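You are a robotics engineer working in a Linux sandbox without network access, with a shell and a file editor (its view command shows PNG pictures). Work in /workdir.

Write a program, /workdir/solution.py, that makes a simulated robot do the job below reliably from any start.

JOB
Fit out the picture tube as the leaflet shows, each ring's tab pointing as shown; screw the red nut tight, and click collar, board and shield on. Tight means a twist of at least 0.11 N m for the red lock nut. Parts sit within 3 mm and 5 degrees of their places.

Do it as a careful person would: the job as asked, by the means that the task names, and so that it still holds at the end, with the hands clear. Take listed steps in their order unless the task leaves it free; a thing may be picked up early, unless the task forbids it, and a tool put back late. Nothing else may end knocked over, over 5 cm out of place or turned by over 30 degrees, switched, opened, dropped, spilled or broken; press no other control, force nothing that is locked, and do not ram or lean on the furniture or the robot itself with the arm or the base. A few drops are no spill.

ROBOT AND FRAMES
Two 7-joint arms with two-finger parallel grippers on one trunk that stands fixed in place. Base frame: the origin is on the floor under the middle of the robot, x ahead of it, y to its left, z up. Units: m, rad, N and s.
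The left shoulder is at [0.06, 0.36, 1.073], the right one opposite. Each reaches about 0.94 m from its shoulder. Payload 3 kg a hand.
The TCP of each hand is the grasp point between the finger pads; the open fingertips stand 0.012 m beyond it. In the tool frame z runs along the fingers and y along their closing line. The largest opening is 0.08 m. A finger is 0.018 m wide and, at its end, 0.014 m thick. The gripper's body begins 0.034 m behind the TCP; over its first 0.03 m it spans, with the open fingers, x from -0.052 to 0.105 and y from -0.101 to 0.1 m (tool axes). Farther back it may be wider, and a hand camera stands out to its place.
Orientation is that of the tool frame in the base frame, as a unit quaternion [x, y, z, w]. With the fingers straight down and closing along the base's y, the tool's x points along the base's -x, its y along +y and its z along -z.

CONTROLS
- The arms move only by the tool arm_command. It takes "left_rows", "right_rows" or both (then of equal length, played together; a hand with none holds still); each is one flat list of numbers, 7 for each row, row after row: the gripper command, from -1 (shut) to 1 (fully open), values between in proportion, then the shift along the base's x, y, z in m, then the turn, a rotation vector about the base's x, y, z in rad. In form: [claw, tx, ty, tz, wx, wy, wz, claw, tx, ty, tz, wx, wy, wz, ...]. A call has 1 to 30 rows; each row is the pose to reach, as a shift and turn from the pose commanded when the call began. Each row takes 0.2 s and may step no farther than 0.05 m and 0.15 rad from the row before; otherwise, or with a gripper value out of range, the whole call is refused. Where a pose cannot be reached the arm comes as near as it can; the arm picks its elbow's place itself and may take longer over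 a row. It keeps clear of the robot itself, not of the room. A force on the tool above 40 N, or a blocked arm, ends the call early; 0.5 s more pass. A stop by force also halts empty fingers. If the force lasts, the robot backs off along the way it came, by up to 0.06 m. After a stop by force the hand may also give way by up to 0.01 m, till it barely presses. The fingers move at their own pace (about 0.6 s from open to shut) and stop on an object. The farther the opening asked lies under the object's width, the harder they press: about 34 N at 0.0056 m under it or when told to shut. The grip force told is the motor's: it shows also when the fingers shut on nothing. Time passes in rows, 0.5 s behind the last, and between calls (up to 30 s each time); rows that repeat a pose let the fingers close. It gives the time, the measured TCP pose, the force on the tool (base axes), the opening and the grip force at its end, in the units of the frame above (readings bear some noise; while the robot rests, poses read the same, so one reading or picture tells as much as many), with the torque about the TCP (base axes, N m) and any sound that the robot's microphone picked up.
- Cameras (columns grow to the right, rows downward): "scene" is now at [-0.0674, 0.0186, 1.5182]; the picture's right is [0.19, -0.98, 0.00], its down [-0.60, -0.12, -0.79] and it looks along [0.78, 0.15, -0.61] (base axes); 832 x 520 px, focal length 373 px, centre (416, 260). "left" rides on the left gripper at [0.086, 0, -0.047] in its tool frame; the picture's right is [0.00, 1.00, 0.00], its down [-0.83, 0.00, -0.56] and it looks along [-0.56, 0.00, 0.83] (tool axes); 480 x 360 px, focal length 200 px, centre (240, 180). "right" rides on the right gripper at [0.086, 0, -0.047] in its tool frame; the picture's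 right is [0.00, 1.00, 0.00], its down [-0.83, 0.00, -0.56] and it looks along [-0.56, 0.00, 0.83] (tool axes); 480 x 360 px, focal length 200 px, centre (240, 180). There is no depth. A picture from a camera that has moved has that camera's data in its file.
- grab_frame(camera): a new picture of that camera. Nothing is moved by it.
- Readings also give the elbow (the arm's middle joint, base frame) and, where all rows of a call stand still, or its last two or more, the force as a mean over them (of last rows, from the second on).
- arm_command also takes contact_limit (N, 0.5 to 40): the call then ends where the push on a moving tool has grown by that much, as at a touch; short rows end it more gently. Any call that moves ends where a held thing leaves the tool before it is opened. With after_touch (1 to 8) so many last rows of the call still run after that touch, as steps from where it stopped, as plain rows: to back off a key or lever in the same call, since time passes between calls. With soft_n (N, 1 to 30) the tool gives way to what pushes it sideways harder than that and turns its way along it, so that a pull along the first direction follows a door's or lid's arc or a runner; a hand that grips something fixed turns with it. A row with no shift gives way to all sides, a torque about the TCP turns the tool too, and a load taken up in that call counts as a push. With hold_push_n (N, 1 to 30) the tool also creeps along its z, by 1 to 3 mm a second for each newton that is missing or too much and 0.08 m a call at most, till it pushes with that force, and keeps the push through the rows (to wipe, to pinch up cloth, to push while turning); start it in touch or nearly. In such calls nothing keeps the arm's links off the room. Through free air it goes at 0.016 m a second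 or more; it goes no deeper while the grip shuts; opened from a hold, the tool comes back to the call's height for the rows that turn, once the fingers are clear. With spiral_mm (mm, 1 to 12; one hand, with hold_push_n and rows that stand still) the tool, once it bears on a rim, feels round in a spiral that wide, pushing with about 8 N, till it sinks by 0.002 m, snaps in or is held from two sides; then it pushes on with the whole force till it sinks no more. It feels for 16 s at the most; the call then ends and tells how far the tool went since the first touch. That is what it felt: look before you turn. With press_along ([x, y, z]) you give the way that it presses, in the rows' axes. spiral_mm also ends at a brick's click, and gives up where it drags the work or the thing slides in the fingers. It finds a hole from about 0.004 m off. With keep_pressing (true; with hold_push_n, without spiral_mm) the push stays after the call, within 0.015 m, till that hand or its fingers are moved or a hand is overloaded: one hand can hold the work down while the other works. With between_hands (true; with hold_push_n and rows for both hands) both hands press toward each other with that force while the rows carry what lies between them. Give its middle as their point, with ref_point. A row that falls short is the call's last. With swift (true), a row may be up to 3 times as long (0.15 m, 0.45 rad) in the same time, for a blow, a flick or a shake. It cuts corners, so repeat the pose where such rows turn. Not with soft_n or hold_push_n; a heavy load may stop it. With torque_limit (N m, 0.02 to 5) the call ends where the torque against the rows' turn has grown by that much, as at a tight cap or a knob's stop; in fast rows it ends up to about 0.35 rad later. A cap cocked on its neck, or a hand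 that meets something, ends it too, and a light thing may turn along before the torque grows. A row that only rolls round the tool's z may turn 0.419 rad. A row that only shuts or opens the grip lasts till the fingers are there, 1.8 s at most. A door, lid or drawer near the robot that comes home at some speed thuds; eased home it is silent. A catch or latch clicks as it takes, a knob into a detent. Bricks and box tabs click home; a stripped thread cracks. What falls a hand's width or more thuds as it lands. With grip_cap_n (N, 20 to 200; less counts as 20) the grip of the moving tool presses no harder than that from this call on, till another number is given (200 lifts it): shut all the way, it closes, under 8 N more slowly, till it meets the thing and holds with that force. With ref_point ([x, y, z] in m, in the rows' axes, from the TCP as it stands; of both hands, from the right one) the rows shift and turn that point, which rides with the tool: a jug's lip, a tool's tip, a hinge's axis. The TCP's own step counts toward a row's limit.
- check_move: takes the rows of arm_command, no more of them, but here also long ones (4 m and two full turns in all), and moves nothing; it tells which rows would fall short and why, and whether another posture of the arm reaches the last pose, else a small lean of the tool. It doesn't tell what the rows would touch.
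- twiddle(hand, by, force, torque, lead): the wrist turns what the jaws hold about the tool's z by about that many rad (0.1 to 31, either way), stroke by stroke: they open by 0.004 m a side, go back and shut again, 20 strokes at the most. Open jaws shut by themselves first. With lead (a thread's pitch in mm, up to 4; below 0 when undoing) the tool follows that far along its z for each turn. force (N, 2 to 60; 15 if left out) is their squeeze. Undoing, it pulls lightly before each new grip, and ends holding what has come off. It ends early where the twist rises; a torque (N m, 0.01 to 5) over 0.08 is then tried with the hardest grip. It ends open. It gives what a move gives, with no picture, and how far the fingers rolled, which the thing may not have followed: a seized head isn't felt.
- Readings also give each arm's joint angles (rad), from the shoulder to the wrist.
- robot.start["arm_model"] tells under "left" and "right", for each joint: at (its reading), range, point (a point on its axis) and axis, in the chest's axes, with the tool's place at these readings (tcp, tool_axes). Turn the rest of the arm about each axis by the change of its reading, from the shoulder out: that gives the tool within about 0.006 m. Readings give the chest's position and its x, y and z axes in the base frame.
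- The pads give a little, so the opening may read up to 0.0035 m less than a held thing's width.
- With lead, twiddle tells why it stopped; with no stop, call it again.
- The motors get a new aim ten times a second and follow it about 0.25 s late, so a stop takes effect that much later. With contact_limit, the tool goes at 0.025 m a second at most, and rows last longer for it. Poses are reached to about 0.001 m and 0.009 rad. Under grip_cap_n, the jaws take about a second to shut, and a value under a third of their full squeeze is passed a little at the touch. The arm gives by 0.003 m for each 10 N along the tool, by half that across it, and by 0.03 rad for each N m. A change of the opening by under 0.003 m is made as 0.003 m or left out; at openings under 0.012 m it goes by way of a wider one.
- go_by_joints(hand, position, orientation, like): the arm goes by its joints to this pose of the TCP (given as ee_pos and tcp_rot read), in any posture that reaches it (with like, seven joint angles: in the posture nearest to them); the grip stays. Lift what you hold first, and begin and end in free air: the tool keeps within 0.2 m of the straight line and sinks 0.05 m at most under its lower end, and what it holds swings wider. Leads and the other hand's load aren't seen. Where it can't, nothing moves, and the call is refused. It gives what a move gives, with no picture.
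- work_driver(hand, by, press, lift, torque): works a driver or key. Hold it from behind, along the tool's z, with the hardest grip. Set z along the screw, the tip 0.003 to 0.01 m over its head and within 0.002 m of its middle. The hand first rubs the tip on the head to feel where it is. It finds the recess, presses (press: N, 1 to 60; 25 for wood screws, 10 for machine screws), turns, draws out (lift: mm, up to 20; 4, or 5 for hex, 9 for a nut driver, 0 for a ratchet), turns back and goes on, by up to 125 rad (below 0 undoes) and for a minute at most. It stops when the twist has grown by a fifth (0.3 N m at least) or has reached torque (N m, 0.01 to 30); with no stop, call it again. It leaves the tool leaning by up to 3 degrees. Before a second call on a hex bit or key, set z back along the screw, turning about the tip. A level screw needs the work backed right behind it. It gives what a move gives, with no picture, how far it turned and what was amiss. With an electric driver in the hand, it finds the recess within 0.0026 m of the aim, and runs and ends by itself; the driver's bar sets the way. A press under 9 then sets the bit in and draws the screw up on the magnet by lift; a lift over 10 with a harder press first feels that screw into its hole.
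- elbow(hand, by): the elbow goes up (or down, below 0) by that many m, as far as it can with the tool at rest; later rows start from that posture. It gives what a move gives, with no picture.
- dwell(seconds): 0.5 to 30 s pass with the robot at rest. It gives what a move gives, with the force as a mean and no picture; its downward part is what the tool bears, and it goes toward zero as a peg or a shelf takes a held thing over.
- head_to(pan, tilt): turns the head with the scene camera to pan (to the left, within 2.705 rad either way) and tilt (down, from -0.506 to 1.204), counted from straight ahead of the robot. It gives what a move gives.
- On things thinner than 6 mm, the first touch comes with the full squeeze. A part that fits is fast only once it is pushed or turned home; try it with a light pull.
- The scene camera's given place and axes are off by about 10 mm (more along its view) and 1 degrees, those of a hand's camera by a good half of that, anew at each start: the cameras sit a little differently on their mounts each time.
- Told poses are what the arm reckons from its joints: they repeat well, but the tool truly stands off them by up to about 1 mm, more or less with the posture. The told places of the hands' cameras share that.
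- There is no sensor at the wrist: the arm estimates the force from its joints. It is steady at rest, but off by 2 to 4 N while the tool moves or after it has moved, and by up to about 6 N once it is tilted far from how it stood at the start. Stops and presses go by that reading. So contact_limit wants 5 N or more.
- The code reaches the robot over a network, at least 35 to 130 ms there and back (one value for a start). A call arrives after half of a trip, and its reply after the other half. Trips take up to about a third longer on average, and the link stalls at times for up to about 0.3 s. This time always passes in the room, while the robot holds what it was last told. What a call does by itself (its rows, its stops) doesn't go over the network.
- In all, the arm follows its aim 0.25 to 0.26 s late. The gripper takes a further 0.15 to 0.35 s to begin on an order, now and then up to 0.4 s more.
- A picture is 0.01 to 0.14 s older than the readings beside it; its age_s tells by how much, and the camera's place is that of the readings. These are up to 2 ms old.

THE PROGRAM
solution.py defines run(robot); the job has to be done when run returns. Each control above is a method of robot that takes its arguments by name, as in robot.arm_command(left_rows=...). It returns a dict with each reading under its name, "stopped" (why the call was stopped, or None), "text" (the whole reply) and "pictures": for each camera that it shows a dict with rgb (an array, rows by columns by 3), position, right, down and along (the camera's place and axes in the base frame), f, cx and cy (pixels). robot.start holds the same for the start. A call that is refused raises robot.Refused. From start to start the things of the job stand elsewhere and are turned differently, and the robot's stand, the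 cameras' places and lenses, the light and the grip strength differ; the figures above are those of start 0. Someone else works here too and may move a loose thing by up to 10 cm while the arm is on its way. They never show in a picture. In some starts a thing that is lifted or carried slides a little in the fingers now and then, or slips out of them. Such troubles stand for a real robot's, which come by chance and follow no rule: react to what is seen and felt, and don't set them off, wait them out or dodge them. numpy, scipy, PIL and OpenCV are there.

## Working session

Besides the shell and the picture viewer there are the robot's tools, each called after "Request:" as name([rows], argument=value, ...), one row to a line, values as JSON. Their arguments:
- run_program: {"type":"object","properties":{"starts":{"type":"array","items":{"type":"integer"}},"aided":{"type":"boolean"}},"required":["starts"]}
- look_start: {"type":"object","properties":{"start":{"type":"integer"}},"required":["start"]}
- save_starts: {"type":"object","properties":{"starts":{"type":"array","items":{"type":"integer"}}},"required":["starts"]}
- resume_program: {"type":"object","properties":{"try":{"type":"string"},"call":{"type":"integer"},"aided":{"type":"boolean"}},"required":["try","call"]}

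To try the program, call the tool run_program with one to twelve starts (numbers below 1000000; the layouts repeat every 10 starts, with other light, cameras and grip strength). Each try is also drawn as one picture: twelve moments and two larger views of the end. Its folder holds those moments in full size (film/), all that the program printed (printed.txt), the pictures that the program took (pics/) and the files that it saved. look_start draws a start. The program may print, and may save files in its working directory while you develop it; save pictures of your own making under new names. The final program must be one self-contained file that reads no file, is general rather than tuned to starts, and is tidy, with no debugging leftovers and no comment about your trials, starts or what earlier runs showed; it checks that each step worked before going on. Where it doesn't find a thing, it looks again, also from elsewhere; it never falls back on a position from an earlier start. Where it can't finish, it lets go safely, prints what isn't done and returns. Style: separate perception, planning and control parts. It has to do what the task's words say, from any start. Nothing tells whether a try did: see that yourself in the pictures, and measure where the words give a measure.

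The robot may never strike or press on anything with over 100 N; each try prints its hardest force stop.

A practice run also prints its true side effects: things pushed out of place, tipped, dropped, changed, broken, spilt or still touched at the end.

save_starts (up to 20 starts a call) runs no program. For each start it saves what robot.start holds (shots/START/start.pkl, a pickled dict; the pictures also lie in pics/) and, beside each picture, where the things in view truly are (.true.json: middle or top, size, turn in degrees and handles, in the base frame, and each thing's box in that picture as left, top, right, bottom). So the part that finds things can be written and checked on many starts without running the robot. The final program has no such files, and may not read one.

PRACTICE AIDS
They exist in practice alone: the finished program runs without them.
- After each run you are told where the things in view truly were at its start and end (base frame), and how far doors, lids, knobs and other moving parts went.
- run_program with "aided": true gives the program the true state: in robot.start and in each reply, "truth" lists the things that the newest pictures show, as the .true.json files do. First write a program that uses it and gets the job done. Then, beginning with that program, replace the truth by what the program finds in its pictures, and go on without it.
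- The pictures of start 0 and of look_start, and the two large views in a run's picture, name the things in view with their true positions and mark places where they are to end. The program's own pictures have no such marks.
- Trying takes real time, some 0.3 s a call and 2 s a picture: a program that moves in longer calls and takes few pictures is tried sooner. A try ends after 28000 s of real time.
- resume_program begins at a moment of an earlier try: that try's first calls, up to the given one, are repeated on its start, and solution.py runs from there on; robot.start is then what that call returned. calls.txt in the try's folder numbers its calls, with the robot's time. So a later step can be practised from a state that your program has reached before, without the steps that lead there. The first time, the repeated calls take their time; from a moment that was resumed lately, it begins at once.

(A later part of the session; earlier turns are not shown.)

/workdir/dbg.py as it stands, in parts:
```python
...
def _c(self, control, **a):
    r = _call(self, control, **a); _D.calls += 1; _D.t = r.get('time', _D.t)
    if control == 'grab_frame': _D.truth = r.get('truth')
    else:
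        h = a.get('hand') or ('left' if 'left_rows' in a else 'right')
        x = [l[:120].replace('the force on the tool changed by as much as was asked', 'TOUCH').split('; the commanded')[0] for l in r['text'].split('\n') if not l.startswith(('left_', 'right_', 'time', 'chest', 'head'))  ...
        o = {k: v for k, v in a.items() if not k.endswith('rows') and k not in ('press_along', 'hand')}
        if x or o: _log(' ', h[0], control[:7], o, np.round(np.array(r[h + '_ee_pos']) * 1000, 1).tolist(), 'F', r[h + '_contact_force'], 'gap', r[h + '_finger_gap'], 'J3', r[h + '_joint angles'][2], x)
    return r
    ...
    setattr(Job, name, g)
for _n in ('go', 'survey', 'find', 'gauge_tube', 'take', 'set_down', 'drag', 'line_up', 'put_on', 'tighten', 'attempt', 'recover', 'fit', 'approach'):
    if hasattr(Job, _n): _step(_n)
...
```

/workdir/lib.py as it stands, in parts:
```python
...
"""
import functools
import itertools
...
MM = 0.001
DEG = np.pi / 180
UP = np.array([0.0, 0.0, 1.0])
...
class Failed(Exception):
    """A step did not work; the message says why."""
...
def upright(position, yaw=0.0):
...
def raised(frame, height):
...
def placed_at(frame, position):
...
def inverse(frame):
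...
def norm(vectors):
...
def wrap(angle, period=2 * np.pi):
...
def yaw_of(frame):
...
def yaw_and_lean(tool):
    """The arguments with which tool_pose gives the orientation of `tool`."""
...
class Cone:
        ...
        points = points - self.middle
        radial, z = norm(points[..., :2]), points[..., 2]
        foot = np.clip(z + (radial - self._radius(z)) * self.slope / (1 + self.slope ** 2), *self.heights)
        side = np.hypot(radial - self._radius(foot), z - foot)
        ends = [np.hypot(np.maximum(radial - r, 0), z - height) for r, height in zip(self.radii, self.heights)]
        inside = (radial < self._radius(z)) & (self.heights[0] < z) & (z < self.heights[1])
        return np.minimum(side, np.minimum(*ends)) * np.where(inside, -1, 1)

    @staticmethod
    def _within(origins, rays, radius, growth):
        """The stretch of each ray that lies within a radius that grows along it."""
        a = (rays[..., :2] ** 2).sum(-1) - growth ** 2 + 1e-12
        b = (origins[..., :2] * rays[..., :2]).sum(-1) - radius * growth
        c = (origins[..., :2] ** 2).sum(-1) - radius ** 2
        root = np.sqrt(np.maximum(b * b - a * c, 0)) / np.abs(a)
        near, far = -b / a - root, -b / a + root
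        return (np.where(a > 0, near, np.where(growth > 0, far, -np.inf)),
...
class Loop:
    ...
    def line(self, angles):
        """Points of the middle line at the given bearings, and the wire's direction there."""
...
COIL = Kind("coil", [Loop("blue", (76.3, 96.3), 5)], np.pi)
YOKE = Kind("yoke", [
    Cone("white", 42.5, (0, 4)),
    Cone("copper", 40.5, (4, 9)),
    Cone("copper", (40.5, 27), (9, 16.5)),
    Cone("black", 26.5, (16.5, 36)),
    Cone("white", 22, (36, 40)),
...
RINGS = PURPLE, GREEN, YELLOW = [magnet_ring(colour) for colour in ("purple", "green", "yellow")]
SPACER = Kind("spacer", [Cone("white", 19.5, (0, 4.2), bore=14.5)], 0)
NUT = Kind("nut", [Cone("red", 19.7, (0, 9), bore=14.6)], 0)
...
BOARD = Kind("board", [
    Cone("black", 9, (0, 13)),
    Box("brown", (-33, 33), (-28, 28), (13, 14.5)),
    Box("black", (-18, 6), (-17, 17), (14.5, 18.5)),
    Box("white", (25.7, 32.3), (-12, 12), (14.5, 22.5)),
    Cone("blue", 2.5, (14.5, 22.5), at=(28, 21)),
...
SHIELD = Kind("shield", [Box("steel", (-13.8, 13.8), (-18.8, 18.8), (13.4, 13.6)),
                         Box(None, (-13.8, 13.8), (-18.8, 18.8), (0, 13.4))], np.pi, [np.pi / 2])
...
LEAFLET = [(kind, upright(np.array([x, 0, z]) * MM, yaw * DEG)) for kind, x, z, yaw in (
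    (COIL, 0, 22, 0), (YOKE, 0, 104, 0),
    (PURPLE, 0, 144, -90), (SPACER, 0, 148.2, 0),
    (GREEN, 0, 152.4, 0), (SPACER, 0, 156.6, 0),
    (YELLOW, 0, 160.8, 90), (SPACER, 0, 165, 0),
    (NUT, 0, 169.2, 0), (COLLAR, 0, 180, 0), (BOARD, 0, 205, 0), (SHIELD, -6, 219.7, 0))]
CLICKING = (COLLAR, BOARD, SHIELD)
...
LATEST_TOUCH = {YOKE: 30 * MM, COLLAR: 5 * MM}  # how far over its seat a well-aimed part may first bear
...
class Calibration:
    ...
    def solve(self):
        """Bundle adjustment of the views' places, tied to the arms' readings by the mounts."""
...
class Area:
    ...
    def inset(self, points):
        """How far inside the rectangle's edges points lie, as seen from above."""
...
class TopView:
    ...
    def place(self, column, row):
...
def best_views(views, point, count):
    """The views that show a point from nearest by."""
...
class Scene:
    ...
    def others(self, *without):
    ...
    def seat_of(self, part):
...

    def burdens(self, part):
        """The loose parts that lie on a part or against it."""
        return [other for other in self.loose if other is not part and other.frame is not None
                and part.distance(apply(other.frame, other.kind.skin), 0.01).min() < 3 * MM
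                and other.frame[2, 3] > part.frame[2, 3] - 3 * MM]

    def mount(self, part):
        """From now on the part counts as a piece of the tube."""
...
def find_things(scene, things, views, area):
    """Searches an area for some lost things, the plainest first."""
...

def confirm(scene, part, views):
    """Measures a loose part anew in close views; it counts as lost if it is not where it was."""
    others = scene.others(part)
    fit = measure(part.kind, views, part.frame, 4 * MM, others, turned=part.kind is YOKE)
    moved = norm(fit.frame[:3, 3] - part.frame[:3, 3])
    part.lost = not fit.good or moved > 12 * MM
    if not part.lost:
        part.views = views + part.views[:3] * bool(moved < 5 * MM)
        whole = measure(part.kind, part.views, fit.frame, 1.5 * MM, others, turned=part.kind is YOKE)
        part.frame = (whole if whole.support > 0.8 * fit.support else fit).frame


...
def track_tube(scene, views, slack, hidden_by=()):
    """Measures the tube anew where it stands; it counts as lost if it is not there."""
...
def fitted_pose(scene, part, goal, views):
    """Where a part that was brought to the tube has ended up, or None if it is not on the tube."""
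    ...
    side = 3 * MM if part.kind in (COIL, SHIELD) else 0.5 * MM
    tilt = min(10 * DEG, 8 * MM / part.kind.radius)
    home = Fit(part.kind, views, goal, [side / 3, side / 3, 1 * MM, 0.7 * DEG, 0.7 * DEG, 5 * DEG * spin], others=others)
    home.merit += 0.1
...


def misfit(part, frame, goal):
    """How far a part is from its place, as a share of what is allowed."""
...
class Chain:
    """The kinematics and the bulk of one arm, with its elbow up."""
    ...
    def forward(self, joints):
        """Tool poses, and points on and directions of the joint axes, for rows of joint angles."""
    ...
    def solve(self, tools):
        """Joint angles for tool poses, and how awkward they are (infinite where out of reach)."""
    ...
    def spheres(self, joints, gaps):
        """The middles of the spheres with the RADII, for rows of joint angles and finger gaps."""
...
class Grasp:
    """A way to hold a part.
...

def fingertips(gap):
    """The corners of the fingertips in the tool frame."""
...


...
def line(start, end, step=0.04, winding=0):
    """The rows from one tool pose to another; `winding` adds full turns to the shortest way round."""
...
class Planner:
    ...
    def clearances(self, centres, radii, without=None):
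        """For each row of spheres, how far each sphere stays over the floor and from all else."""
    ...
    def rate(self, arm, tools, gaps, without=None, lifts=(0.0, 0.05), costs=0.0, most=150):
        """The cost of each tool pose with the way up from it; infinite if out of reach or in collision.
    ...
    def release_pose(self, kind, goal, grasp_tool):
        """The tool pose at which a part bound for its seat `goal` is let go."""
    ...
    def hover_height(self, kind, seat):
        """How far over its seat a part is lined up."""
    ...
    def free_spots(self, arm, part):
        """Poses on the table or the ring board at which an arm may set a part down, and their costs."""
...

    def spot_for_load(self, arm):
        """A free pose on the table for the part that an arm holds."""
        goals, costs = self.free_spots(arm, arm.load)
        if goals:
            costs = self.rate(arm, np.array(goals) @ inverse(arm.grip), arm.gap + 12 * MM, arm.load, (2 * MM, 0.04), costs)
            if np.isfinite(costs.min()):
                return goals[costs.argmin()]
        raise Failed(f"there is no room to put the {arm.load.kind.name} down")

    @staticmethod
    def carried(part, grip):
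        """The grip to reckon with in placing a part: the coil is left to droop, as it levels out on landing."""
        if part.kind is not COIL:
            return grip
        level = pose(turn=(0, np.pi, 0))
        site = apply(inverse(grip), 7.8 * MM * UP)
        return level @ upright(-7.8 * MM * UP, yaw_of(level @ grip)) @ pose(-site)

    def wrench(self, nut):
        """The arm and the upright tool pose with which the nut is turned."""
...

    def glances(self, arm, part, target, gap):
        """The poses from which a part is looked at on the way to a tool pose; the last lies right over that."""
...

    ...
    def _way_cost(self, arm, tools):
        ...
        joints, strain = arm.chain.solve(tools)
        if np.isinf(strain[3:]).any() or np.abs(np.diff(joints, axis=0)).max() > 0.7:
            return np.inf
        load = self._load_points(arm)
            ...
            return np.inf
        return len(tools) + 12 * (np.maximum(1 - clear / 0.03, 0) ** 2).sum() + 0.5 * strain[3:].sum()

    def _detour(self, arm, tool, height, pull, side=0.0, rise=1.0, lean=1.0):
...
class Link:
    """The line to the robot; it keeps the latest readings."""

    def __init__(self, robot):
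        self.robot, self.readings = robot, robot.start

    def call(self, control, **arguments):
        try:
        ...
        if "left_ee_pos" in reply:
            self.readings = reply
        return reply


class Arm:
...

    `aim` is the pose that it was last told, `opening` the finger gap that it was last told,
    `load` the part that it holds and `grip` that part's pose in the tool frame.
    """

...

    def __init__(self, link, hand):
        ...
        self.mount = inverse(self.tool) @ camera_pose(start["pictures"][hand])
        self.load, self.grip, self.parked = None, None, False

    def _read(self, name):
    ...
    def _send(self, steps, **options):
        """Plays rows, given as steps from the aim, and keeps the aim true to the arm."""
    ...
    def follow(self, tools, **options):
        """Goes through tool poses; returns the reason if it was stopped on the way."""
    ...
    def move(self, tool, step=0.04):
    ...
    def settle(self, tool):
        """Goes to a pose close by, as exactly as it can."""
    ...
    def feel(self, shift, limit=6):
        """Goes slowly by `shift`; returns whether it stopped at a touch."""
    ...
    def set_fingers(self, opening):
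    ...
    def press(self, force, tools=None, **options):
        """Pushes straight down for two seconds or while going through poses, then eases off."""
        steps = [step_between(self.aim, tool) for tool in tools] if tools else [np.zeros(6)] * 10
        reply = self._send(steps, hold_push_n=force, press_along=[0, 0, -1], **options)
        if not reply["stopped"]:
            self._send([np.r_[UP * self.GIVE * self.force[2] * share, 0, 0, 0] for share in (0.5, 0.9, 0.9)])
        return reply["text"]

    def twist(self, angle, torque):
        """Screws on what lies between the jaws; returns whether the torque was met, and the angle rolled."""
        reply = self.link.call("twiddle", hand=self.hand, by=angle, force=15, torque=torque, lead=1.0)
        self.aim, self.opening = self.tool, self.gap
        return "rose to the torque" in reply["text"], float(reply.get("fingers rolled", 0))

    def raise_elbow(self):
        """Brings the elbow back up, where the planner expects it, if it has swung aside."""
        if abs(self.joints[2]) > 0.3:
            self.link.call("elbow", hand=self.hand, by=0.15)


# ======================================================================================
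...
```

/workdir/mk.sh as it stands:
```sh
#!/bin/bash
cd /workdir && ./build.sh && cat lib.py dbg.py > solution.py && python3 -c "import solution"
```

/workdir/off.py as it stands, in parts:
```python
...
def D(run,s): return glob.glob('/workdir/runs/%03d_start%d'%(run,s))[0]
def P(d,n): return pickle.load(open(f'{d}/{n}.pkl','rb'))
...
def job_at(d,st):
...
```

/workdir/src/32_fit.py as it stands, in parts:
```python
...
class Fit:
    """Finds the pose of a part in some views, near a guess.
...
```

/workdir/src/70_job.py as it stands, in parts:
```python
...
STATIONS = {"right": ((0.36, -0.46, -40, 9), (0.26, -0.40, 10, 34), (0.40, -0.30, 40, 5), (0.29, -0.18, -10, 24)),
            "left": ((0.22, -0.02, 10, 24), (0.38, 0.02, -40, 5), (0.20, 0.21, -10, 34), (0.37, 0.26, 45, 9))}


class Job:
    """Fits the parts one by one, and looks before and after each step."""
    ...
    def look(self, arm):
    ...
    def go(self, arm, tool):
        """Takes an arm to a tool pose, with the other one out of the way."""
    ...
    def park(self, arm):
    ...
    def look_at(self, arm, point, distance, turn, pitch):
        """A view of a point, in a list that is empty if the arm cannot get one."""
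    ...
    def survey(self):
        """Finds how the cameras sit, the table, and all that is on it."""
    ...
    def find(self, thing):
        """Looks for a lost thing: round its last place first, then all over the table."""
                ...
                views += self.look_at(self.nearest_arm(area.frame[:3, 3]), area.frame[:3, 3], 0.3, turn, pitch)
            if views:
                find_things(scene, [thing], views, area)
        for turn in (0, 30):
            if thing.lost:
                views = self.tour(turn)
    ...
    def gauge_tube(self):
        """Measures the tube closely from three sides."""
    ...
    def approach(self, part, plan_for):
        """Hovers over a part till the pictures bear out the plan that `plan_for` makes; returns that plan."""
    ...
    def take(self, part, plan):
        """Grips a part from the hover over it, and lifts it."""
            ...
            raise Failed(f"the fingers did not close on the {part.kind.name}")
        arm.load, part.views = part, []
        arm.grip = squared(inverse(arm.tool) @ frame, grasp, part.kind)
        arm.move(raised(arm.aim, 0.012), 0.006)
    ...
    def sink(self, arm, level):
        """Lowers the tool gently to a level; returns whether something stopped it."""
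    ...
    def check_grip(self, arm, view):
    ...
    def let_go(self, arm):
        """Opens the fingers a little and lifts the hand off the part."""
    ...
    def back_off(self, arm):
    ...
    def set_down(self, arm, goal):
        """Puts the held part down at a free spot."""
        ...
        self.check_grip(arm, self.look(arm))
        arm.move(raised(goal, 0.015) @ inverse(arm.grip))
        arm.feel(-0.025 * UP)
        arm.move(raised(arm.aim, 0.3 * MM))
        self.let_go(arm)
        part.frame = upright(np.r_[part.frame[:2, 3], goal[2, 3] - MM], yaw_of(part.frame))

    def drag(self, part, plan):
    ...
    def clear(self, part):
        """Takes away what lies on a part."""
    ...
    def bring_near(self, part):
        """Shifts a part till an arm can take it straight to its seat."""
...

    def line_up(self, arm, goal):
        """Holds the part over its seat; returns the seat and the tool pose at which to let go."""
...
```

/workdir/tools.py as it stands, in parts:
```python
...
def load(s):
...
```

View /workdir/v/a.png

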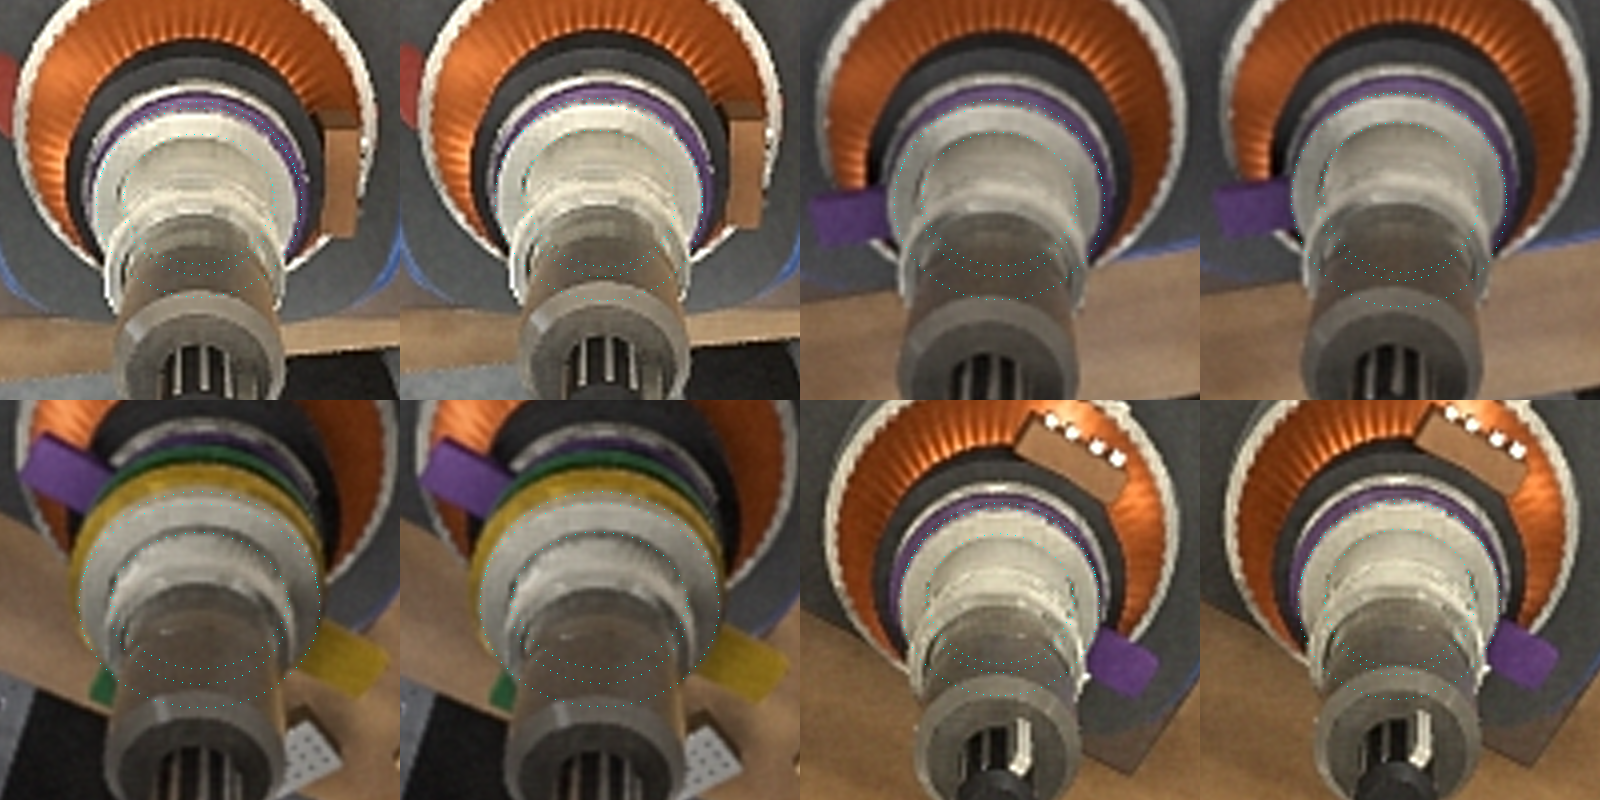

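```bash
cd /workdir; python3 - <<'E'
def sub(p,*pairs):
    s=open(p).read()
    for a,b in pairs:
        if isinstance(a,tuple): a=s[s.index(a[0]):s.index(a[1],s.index(a[0]))] if a[1] else s[s.index(a[0]):]
        assert s.count(a)==1,(p,a,s.count(a)); s=s.replace(a,b)
    open(p,'w').write(s)
import inspect
open('ed.py','w').write('''def sub(p,*pairs):
    p='/workdir/'+(p if '.' in p else __import__('glob').glob('/workdir/src/'+p+'*')[0][9:]); s=open(p).read()
    for a,b in pairs:
        if isinstance(a,tuple): a=s[s.index(a[0]):s.index(a[1],s.index(a[0]))] if a[1] else s[s.index(a[0]):]
        assert s.count(a)==1,(p,a,s.count(a)); s=s.replace(a,b)
    open(p,'w').write(s)
''')
from ed import sub
sub('42',
('''    tilt = min(10 * DEG, 8 * MM / part.kind.radius)
    home = Fit(part.kind, views, goal, [side / 3, side / 3, 1 * MM,''','''    tilt = min(10 * DEG, 8 * MM / part.kind.radius) if part.kind in (COIL, BOARD, SHIELD) else 1 * DEG
    home = Fit(part.kind, views, goal, [side / 3, side / 3, 1.5 * MM,'''),
('''def confirm(''','''def review(scene, views, area):
    """Marks as lost the things in an area that the views do not show at their places."""
    for thing in scene.others():
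        if area.inset(thing.frame[:3, 3]) > 0:
            near = best_views(views, thing.frame[:3, 3], 2)
            doubt = [MM, MM, MM, 0.2 * DEG, 0.2 * DEG, 0.5 * DEG]
            if near and not Fit(thing.kind, near, thing.frame, doubt, others=scene.others(thing), search=False).good:
                thing.lost = True


def confirm('''))
sub('40',
('''    def burdens(''','''    def height_on_neck(self, part):
        """How far over its seat a part sits round the neck; infinite if it is elsewhere."""
        offset = part.frame[:3, 3] - self.seat_of(part)[:3, 3]
        return offset[2] if norm(offset[:2]) < 4 * MM else np.inf

    def burdens('''))
sub('54',
(('    def spot_for_load','    @staticmethod'),'''    def spot_for_load(self, arm):
        """A free pose on the table for the part that an arm holds, or else the one that it came from."""
        goals, costs = self.free_spots(arm, arm.load)
        if goals:
            tools = np.array(goals) @ inverse(arm.grip)
            costs = self.rate(arm, tools, arm.gap + 12 * MM, arm.load, (2 * MM, 0.04), costs)
            if np.isfinite(costs.min()):
                return goals[costs.argmin()]
        return arm.taken_at @ arm.grip

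    def feasible(self, arm, tool):
        """Whether an arm can bring what it holds to a tool pose, if only just."""
        joints, strain = arm.chain.solve(tool[None])
        apart = self.clearances(arm.chain.spheres(joints, arm.gap), Chain.RADII, arm.load)[1]
        return np.isfinite(strain[0]) and apart.min() > -3 * MM

'''),
('''    def glances(''','''    def pinch(self, ring, frame):
        """The arm and the tool pose whose fingers, in shutting, sweep a ring's tab to where `frame` has it."""
        grasps = [Grasp((32, 0, 2.1), yaw, lean, 9.4, 9.5) for yaw in (0, 180) for lean in range(-40, 41, 8)]
        options = []
        for arm in self.arms:
            costs = self.rate(arm, [frame @ grasp.tool for grasp in grasps], PINCH_OPENING, ring,
                              costs=[grasp.cost + 0.4 * arm.parked for grasp in grasps])
            options.append((costs.min(), arm, frame @ grasps[costs.argmin()].tool))
        cost, arm, tool = min(options, key=lambda option: option[0])
        if np.isinf(cost):
            raise Failed(f"no hand gets at the tab of the {ring.kind.name}")
        return arm, tool

    def glances('''),
('''        if np.isinf(strain[3:]).any() or np.abs(np.diff(joints, axis=0)).max() > 0.7:
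''','''        stretch = norm(tools[:3, :3, 3] - 0.2 * tools[:3, :3, 2] - arm.chain.shoulder)
        strain[:3] = np.where(np.isinf(strain[:3]) & (stretch <= max(stretch[0], 0.7)), 0, strain[:3])
        if np.isinf(strain).any() or np.abs(np.diff(joints, axis=0)).max() > 0.7:
'''),
('''        return len(tools) + 12 * (np.maximum(1 - clear / 0.03, 0) ** 2).sum() + 0.5 * strain[3:].sum()
''','''        cost = len(tools) + 12 * (np.maximum(1 - clear / 0.03, 0) ** 2).sum() + 0.5 * strain.sum()
        if arm.load is not None:  # what may slip is carried over the table, well within its edges
            cost += 60 * np.maximum(0.1 - self.scene.table.inset((tools @ arm.grip)[:, :3, 3]), 0).sum()
        return cost
'''))
sub('52',('''def fingertips(''','''PINCH_OPENING = 40 * MM


def fingertips('''))
sub('60',
('''    """The line to the robot; it keeps the latest readings."""''','''    """The line to the robot; it keeps the latest readings and counts the clicks that were heard."""'''),
("self.robot, self.readings = robot, robot.start","self.robot, self.readings, self.clicks = robot, robot.start, 0"),
('''            self.readings = reply
''','''            self.readings = reply
        self.clicks += "heard: snap" in reply["text"]
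'''),
('''`load` the part that it holds and `grip` that part's pose in the tool frame.''','''`load` the part that it holds, `grip` that part's pose in the tool frame, and `taken_at`
    the tool pose at which it took it.'''),
("self.load, self.grip, self.parked = None, None, False","self.load, self.grip, self.taken_at, self.parked = None, None, None, False"),
('''        reply = self._send(steps, hold_push_n=force, press_along=[0, 0, -1], **options)
        if not reply["stopped"]:
''','''        if not self._send(steps, hold_push_n=force, press_along=[0, 0, -1], **options)["stopped"]:
'''),
('''        return reply["text"]
''',''),
(('    def twist(',None),'''    def twist(self, angle, torque):
        """Screws on what lies between the jaws; returns whether the torque was met."""
        reply = self.link.call("twiddle", hand=self.hand, by=angle, force=15, torque=torque, lead=1.0)
        self.aim, self.opening = self.tool, self.gap
        return "rose to the torque" in reply["text"]

    def raise_elbow(self):
        """Brings the elbow back up, where the planner expects it, if it has swung aside."""
        upright_elbow = self.chain.forward(self.chain.solve(self.aim[None])[0])[1][0, 3]
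        if upright_elbow[2] - self._read("elbow")[2] > 0.015:
            self.link.call("elbow", hand=self.hand, by=0.15)
'''))
sub('70',
('''            if views:
                find_things(scene, [thing], views, area)
''','''            if views:
                review(scene, views, area)
                find_things(scene, scene.things, views, area)
'''),
('''        arm.load, part.views = part, []
''','''        arm.load, arm.taken_at, part.views = part, arm.aim, []
'''),
('''        arm.move(raised(goal, 0.015) @ inverse(arm.grip))
        arm.feel(-0.025 * UP)''','''        arm.move(raised(goal, 0.018) @ inverse(arm.grip))
        arm.feel(-0.028 * UP)'''),
('''        part.frame = upright(np.r_[part.frame[:2, 3], goal[2, 3] - MM], yaw_of(part.frame))
''','''        part.frame = placed_at(part.frame, np.r_[part.frame[:2, 3], goal[2, 3]])
'''),
(('    def line_up(',None),'''    def line_up(self, arm, turn):
        """Holds the part over its seat, turned by the pose `turn`; returns the tool pose at which to let go."""
        part, planner = arm.load, self.planner
        goal = self.scene.seat_of(part) @ turn
        height = planner.hover_height(part.kind, goal)
        self.go(arm, raised(goal, height) @ inverse(planner.carried(part, arm.grip)))
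        view = self.look(arm)
        self.check_grip(arm, view)
        track_tube(self.scene, [view], 1 * MM)
        if self.scene.tube.lost:
            raise Failed("the tube does not show where it stood")
        goal, tool = self.scene.seat_of(part) @ turn, inverse(planner.carried(part, arm.grip))
        release = planner.release_pose(part.kind, goal, tool)
        if not planner.feasible(arm, release):
            raise Failed(f"the {part.kind.name} sits badly in the fingers")
        arm.settle(raised(goal, height - 5 * MM) @ tool)
        return release

    def put_on(self, arm, release):
        """Lowers the held part over the neck and clicks it on if it is of that sort; returns whether it went on."""
        kind, level, clicks = arm.load.kind, release[2, 3], self.link.clicks

        def stuck():
            return kind is not COIL and arm.tool[2, 3] - level > LATEST_TOUCH.get(kind, 3 * MM)
        self.sink(arm, level - (0 if kind in (SPACER, *RINGS) else 4 * MM))
        if stuck():
            arm.press(15 if kind in CLICKING else 8, spiral_mm=4)
            self.sink(arm, min(level, arm.aim[2, 3]))
        if kind not in CLICKING:
            return not stuck()
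        arm.press(29)
        if self.link.clicks > clicks:
            return True
        fast = arm.feel(6 * MM * UP, 9)
        arm.move(placed_at(arm.aim, np.r_[arm.aim[:2, 3], level]) if fast else raised(arm.aim, 0.01))
        return fast

    def bring(self, part):
        """Takes a part from where it lies to its seat; returns the arm that did it."""
        self.clear(part)
        self.bring_near(part)
        plan = self.approach(part, self.planner.fitting)
        if plan is None:
            raise Failed(f"the {part.kind.name} is out of reach")
        turn = upright((0, 0, 0), yaw_of(inverse(self.scene.seat_of(part)) @ plan.goal))
        self.take(part, plan)
        for _ in range(3):
            if self.put_on(plan.arm, self.line_up(plan.arm, turn)):
                self.let_go(plan.arm)
                return plan.arm
            self.back_off(plan.arm)
        raise Failed(f"the {part.kind.name} does not go on")

    def turn_tab(self, ring):
        """Sweeps the tab of a ring on the sleeve toward its place; returns the arm that did it."""
        seat = self.scene.seat_of(ring)
        off = wrap(yaw_of(ring.frame) - yaw_of(seat))
        arm, tool = self.planner.pinch(ring, seat @ upright((0, 0, 0), off - np.clip(off, -22 * DEG, 22 * DEG)))
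        arm.opening = PINCH_OPENING
        self.go(arm, raised(tool, 0.05))
        arm.settle(raised(tool, 0.03))
        if not self.sink(arm, tool[2, 3]):
            arm.set_fingers(0)
            arm.set_fingers(20 * MM)
        self.back_off(arm)
        return arm

    def tighten(self, nut):
        """Screws the nut down the sleeve till it is tight; returns the arm that did it."""
        arm, tool = self.planner.wrench(nut)
        arm.opening = 52 * MM
        self.go(arm, raised(tool, 0.045))
        track_tube(self.scene, [self.look(arm)], 1 * MM)
        tool = placed_at(tool, np.r_[self.scene.tube.frame[:2, 3], tool[2, 3]])
        arm.settle(raised(tool, 0.035))
        if self.sink(arm, tool[2, 3]):
            raise Failed("the fingers did not get round the nut")
        if not any(arm.twist(14, NUT_TORQUE) for _ in range(3)):
            raise Failed("the nut does not get tight")
        self.back_off(arm)
        return arm

    def inspect(self, arm, part):
        """Looks where a part has ended up on the tube; returns whether that is its place."""
        goal, views = self.scene.seat_of(part), [self.look(arm)]
        if part.kind.period == np.pi and abs(wrap(yaw_of(part.frame) - yaw_of(goal))) > np.pi / 2:
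            goal = goal @ upright((0, 0, 0), np.pi)
        for turn in (-45, 45, None):
            frame = fitted_pose(self.scene, part, goal, views)
            if turn is None or frame is not None and misfit(part, frame, goal) < 0.7:
                break
            views += self.look_at(arm, goal[:3, 3], 0.12 + 1.5 * part.kind.radius, turn, 40)
        part.lost = frame is None
        if frame is not None:
            part.frame, part.views = frame, views
        return frame is not None and misfit(part, frame, goal) < 0.85

    def attempt(self, part):
        """One try to fit a part, or to mend how it sits."""
        if self.scene.tube.lost:
            self.gauge_tube()
        if part.lost:
            self.find(part)
        height = self.scene.height_on_neck(part)
        if part.kind in RINGS and height < 3 * MM:
            arm = self.turn_tab(part)
        elif part.kind is NUT and height < 9 * MM:
            arm = self.tighten(part)
        else:
            arm = self.bring(part)
            if part.kind is NUT:
                arm = self.tighten(part)
        if not self.inspect(arm, part):
            raise Failed(f"the {part.kind.name} is not in its place")

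    def recover(self):
        """Frees the hands after a step that failed."""
        for arm in self.arms:
            if not arm.parked:
                arm.follow(line(arm.aim, raised(arm.aim, 0.04), 0.01))
            if arm.load is not None:
                self.set_down(arm, self.planner.spot_for_load(arm))

    def persist(self, step, part, tries):
        """Tries a step till it works; returns the last trouble if it never does."""
        last = None
        for _ in range(tries):
            try:
                if last:
                    self.recover()
                return step(part)
            except Failed as trouble:
                last = trouble
        with contextlib.suppress(Failed):
            self.recover()
        return last

    def run(self):
        self.survey()
        self.gauge_tube()
        board = next(part for part in self.scene.parts if part.kind is BOARD)
        for part in self.scene.parts:
            trouble = self.persist(self.attempt, part, 8)
            if trouble:
                raise trouble
            self.scene.mount(part)
            if part.kind in (COIL, YOKE):  # while the neck is bare, the hands get past it more easily
                self.persist(self.bring_near, board, 2)

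    def withdraw(self):
        """Lets go of anything that is still held, once it is borne, and takes the hands away."""
        for arm in self.arms:
            with contextlib.suppress(Failed):
                if arm.load is not None:
                    arm.feel(-0.4 * UP)
                    self.let_go(arm)
                if self.planner:
                    self.park(arm)


def run(robot):
    job = Job(robot)
    try:
        job.run()
    except Failed as trouble:
        left = [part.kind for part in job.scene.loose] if job.scene else [kind for kind, _ in LEAFLET]
        print(f"Stopped: {trouble}. Not fitted: {', '.join(kind.name for kind in left)}.")
    job.withdraw()
'''),
('''class Job:''','''NUT_TORQUE = 0.22  # N m: twice what counts as tight, too little to drag the rings round


class Job:'''))
s=open('src/70_job.py').read().replace("45, 9))}\n\n\nNUT","45, 9))}\nNUT"); open('src/70_job.py','w').write(s)
sub('00',("import functools","import contextlib\nimport functools"))
sub('dbg.py',("'recover', 'fit', 'approach'","'recover', 'approach', 'turn_tab'"),
("""x = [l[:120]""","""x = [l.split("joints allow a turn about the tool's z of: ")[0][:130] if 'joints allow' not in l or control != 'twiddle' else l[-130:] for l in r['text'].split('\\n') if 'joints allow' not in l or control == 'twiddle']
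        x = [l[:130]"""),
("for l in r['text'].split('\\n') if not l.startswith(('left_', 'right_', 'time', 'chest', 'head')) and 'joints allow' not in l]","for l in x if not l.startswith(('left_', 'right_', 'time', 'chest', 'head'))]"))
E
./mk.sh; cat > t.py <<'E'
from off import *
d=D(18,9); st,b=P(d,'fitted_pose059'); j=job_at(d,st); sc=j.scene; pl=j.planner
for i,n in ((2,'036'),(4,'048'),(6,'059')):
    fn=sorted(f for f in glob.glob(d+'/fitted_pose*') if pickle.load(open(f,'rb'))[1][0]==i)[0]; st,b=pickle.load(open(fn,'rb')); j=job_at(d,st); sc=j.scene
    p=sc.parts[i]; p.frame=sc.seat_of(p)
    try: a,t=j.planner.pinch(p,p.frame); print(a.hand,t[:3,3],yaw_and_lean(t))
    except Failed as e: print(e)
E
OMP_NUM_THREADS=1 python3 t.py
```

```text
left [0.724 0.2   1.014] (np.float64(1.5318168019005047), array([-0.002,  0.141]))
left [0.691 0.168 1.022] (np.float64(3.102675103843418), array([0.002, 0.141]))
left [0.722 0.134 1.031] (np.float64(-1.6092062344884317), array([0.002, 0.138]))
```

Request:
run_program(starts=[0,3,8,21], aided=true)

```text
start 0: the program ran to its end; ended at 1312 s after 633 calls; force stops 0; side effects: none; picture: runs/019_start0/film.png
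truly, at the start (base frame, m): picture tube middle [0.695, 0.164, 0.968], turned -76.0 degrees; blue degaussing coil middle [0.703, 0.435, 0.865], turned 9.0 degrees; deflection yoke middle [0.669, 0.47, 0.903], turned -132.0 degrees; purple magnet ring middle [0.685, -0.018, 0.878], turned -90.0 degrees; white spacer middle [0.76, -0.018, 0.878], turned -90.0 degrees; green magnet ring middle [0.684, -0.085, 0.878], turned -90.0 degrees; white spacer middle [0.76, -0.085, 0.878], turned -90.0 degrees; yellow magnet ring middle [0.684, -0.151, 0.878], turned -90.0 degrees; white spacer middle [0.759, -0.152, 0.878], turned -90.0 degrees; red lock nut middle [0.759, -0.219, 0.88], turned 0.0 degrees; steel neck collar middle [0.691, -0.218, 0.88], turned 0.0 degrees; brown neck board middle [0.962, 0.206, 0.871], turned 37.0 degrees; tin shield middle [0.72, -0.285, 0.867], turned 156.0 degrees; ring board middle [0.705, -0.118, 0.869], turned -90.0 degrees
truly, at the end (base frame, m): picture tube middle [0.695, 0.164, 0.968], turned -76.0 degrees; blue degaussing coil middle [0.695, 0.162, 0.887], turned -74.0 degrees; deflection yoke middle [0.694, 0.163, 0.999], turned -75.0 degrees; purple magnet ring middle [0.693, 0.171, 1.006], turned -164.0 degrees; green magnet ring middle [0.688, 0.162, 1.015], turned -75.0 degrees; yellow magnet ring middle [0.696, 0.156, 1.023], turned 13.0 degrees; red lock nut middle [0.695, 0.163, 1.034], turned -23.0 degrees; steel neck collar middle [0.695, 0.164, 1.045], turned -5.0 degrees; brown neck board middle [0.962, 0.206, 0.871], turned 37.0 degrees; tin shield middle [0.72, -0.285, 0.867], turned 156.0 degrees; small spray bottle trigger middle [0.72, 0.619, 1.04], turned to -0.0 degrees (shut 0.0, open 20.0)
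truly, parts that move: small spray bottle trigger turns from 0 (shut) to 20 (open) degrees: -0 at the start, -0 to -0 on the way, -0 at the end; right door of the cupboard turns from 0 (shut) to 110 (open) degrees: 0 at the start, 0 to 0 on the way, 0 at the end
225 attempt: the purple ring is not in its place
420 attempt: the spacer is not in its place
665 attempt: the collar is not in its place
744 find: the collar was not found
835 find: the collar was not found
929 find: the collar was not found
1021 find: the collar was not found
1112 find: the collar was not found
1203 find: the collar was not found
1295 find: the collar was not found
Stopped: the collar was not found. Not fitted: collar, board, shield.
cpu 273 views 218 loose ['collar', 'board', 'shield']

start 3: the program ran to its end; ended at 122 s after 69 calls; force stops 0; side effects: none; picture: runs/019_start3/film.png
truly, at the start (base frame, m): picture tube middle [0.705, 0.044, 0.968], turned -85.0 degrees; blue degaussing coil middle [0.786, 0.298, 0.865], turned 91.0 degrees; deflection yoke middle [0.94, 0.112, 0.902], turned 136.0 degrees; purple magnet ring middle [0.725, -0.12, 0.878], turned -90.0 degrees; white spacer middle [0.8, -0.12, 0.878], turned -90.0 degrees; green magnet ring middle [0.725, -0.187, 0.878], turned -90.0 degrees; white spacer middle [0.8, -0.187, 0.878], turned -90.0 degrees; yellow magnet ring middle [0.725, -0.253, 0.878], turned -90.0 degrees; white spacer middle [0.8, -0.253, 0.878], turned -90.0 degrees; red lock nut middle [0.8, -0.32, 0.88], turned 0.0 degrees; steel neck collar middle [0.732, -0.32, 0.88], turned 0.0 degrees; brown neck board middle [0.946, 0.4, 0.875], turned 87.0 degrees; tin shield middle [0.739, -0.389, 0.867], turned 86.0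 degrees; ring board middle [0.745, -0.22, 0.869], turned -90.0 degrees
truly, at the end (base frame, m): picture tube middle [0.706, 0.044, 0.968], turned -86.0 degrees; blue degaussing coil middle [0.709, 0.044, 0.887], turned 94.0 degrees; deflection yoke middle [0.94, 0.112, 0.902], turned 136.0 degrees; purple magnet ring middle [0.725, -0.12, 0.878], turned -90.0 degrees; white spacer middle [0.8, -0.12, 0.878], turned -90.0 degrees; green magnet ring middle [0.725, -0.187, 0.878], turned -90.0 degrees; white spacer middle [0.8, -0.187, 0.878], turned -90.0 degrees; yellow magnet ring middle [0.725, -0.253, 0.878], turned -90.0 degrees; white spacer middle [0.8, -0.253, 0.878], turned -90.0 degrees; red lock nut middle [0.8, -0.32, 0.88], turned 0.0 degrees; steel neck collar middle [0.732, -0.32, 0.88], turned 0.0 degrees; brown neck board middle [0.946, 0.4, 0.875], turned 87.0 degrees; tin shield middle [0.739, -0.389, 0.867], turned 86.0 degrees
truly, parts that move: small spray bottle trigger turns from 0 (shut) to 20 (open) degrees: -0 at the start, -0 to -0 on the way, -0 at the end
106 attempt: the coil is not in its place
108 attempt: the coil is out of reach
110 attempt: the coil is out of reach
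111 attempt: the coil is out of reach
113 attempt: the coil is out of reach
115 attempt: the coil is out of reach
116 attempt: the coil is out of reach
118 attempt: the coil is out of reach
Stopped: the coil is out of reach. Not fitted: coil, yoke, purple ring, spacer, green ring, spacer, yellow ring, spacer, nut, collar, board, shield.
cpu 26 views 24 loose ['coil', 'yoke', 'purple ring', 'spacer', 'green ring', 'spacer', 'yellow ring', 'spacer', 'nut', 'collar', 'board', 'shield']

start 8: the program ran to its end; ended at 1605 s after 821 calls; force stops 0; side effects: none; picture: runs/019_start8/film.png
truly, at the start (base frame, m): picture tube middle [0.672, 0.147, 0.968], turned 84.0 degrees; blue degaussing coil middle [0.731, 0.473, 0.865], turned 175.0 degrees; deflection yoke middle [0.786, 0.357, 0.901], turned -90.0 degrees; purple magnet ring middle [0.68, -0.033, 0.878], turned -91.0 degrees; white spacer middle [0.755, -0.034, 0.878], turned -91.0 degrees; green magnet ring middle [0.679, -0.099, 0.878], turned -91.0 degrees; white spacer middle [0.754, -0.1, 0.878], turned -91.0 degrees; yellow magnet ring middle [0.678, -0.166, 0.878], turned -91.0 degrees; white spacer middle [0.753, -0.167, 0.878], turned -91.0 degrees; red lock nut middle [0.752, -0.234, 0.88], turned -1.0 degrees; steel neck collar middle [0.684, -0.233, 0.88], turned -1.0 degrees; brown neck board middle [0.952, 0.505, 0.871], turned -172.0 degrees; tin shield middle [0.583, -0.018, 0.867], turned 59.0 degrees; ring board middle [0.699, -0.133, 0.869], turned -91.0 degrees
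truly, at the end (base frame, m): picture tube middle [0.673, 0.147, 0.968], turned 84.0 degrees; blue degaussing coil middle [0.671, 0.147, 0.887], turned 84.0 degrees; deflection yoke middle [0.674, 0.146, 0.999], turned 84.0 degrees; purple magnet ring middle [0.673, 0.14, 1.006], turned -6.0 degrees; green magnet ring middle [0.681, 0.146, 1.015], turned 84.0 degrees; yellow magnet ring middle [0.675, 0.154, 1.023], turned 173.0 degrees; red lock nut middle [0.674, 0.146, 1.034], turned -24.0 degrees; steel neck collar middle [0.673, 0.147, 1.045], turned 106.0 degrees; brown neck board middle [0.791, 0.339, 0.871], turned -132.0 degrees; tin shield middle [0.64, -0.065, 0.875], turned 89.0 degrees; small spray bottle trigger middle [0.72, 0.619, 1.04], turned to -0.0 degrees (shut 0.0, open 20.0)
truly, parts that move: small spray bottle trigger turns from 0 (shut) to 20 (open) degrees: -0 at the start, -0 to -0 on the way, -0 at the end; right door of the cupboard turns from 0 (shut) to 110 (open) degrees: 0 at the start, 0 to 0 on the way, 0 at the end
237 attempt: the yoke is not in its place
728 attempt: the collar does not go on
819 attempt: the collar does not go on
873 attempt: the collar is not in its place
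1084 find: the collar was not found
1231 find: the collar was not found
1321 find: the collar was not found
1406 find: the collar was not found
1588 find: the collar was not found
Stopped: the collar was not found. Not fitted: collar, board, shield.
cpu 311 views 255 loose ['collar', 'board', 'shield']

start 21: the program ran to its end; ended at 122 s after 67 calls; force stops 0; side effects: none; picture: runs/019_start21/film.png
truly, at the start (base frame, m): picture tube middle [0.728, 0.195, 0.968], turned -94.0 degrees; blue degaussing coil middle [0.674, 0.44, 0.865], turned 84.0 degrees; deflection yoke middle [0.704, 0.483, 0.898], turned -58.0 degrees; purple magnet ring middle [0.672, 0.016, 0.878], turned -86.0 degrees; white spacer middle [0.747, 0.021, 0.878], turned -86.0 degrees; green magnet ring middle [0.677, -0.051, 0.878], turned -86.0 degrees; white spacer middle [0.752, -0.045, 0.878], turned -86.0 degrees; yellow magnet ring middle [0.681, -0.117, 0.878], turned -86.0 degrees; white spacer middle [0.756, -0.112, 0.878], turned -86.0 degrees; red lock nut middle [0.761, -0.179, 0.88], turned 4.0 degrees; steel neck collar middle [0.693, -0.183, 0.88], turned 4.0 degrees; brown neck board middle [0.827, 0.472, 0.871], turned 143.0 degrees; tin shield middle [0.588, -0.262, 0.867], turned -68.0 degrees; ring board middle [0.699, -0.082, 0.869], turned -86.0 degrees; leaflet middle [0.936, -0.075, 0.993], turned -90.0 degrees
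truly, at the end (base frame, m): picture tube middle [0.73, 0.195, 0.968], turned -93.0 degrees; blue degaussing coil middle [0.732, 0.196, 0.887], turned 87.0 degrees; deflection yoke middle [0.704, 0.483, 0.898], turned -58.0 degrees; purple magnet ring middle [0.672, 0.016, 0.878], turned -86.0 degrees; white spacer middle [0.747, 0.021, 0.878], turned -86.0 degrees; green magnet ring middle [0.677, -0.051, 0.878], turned -86.0 degrees; white spacer middle [0.752, -0.045, 0.878], turned -86.0 degrees; yellow magnet ring middle [0.681, -0.117, 0.878], turned -86.0 degrees; white spacer middle [0.756, -0.112, 0.878], turned -86.0 degrees; red lock nut middle [0.761, -0.179, 0.88], turned 4.0 degrees; steel neck collar middle [0.693, -0.183, 0.88], turned 4.0 degrees; brown neck board middle [0.827, 0.472, 0.871], turned 143.0 degrees; tin shield middle [0.588, -0.262, 0.867], turned -68.0 degrees; small spray bottle trigger middle [0.72, 0.619, 1.04], turned to -0.0 degrees (shut 0.0, open 20.0)
truly, parts that move: small spray bottle trigger turns from 0 (shut) to 20 (open) degrees: -0 at the start, -0 to -0 on the way, -0 at the end
105 attempt: the coil is not in its place
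107 attempt: the coil is out of reach
109 attempt: the coil is out of reach
111 attempt: the coil is out of reach
112 attempt: the coil is out of reach
114 attempt: the coil is out of reach
116 attempt: the coil is out of reach
117 attempt: the coil is out of reach
Stopped: the coil is out of reach. Not fitted: coil, yoke, purple ring, spacer, green ring, spacer, yellow ring, spacer, nut, collar, board, shield.
cpu 26 views 24 loose ['coil', 'yoke', 'purple ring', 'spacer', 'green ring', 'spacer', 'yellow ring', 'spacer', 'nut', 'collar', 'board', 'shield']
```

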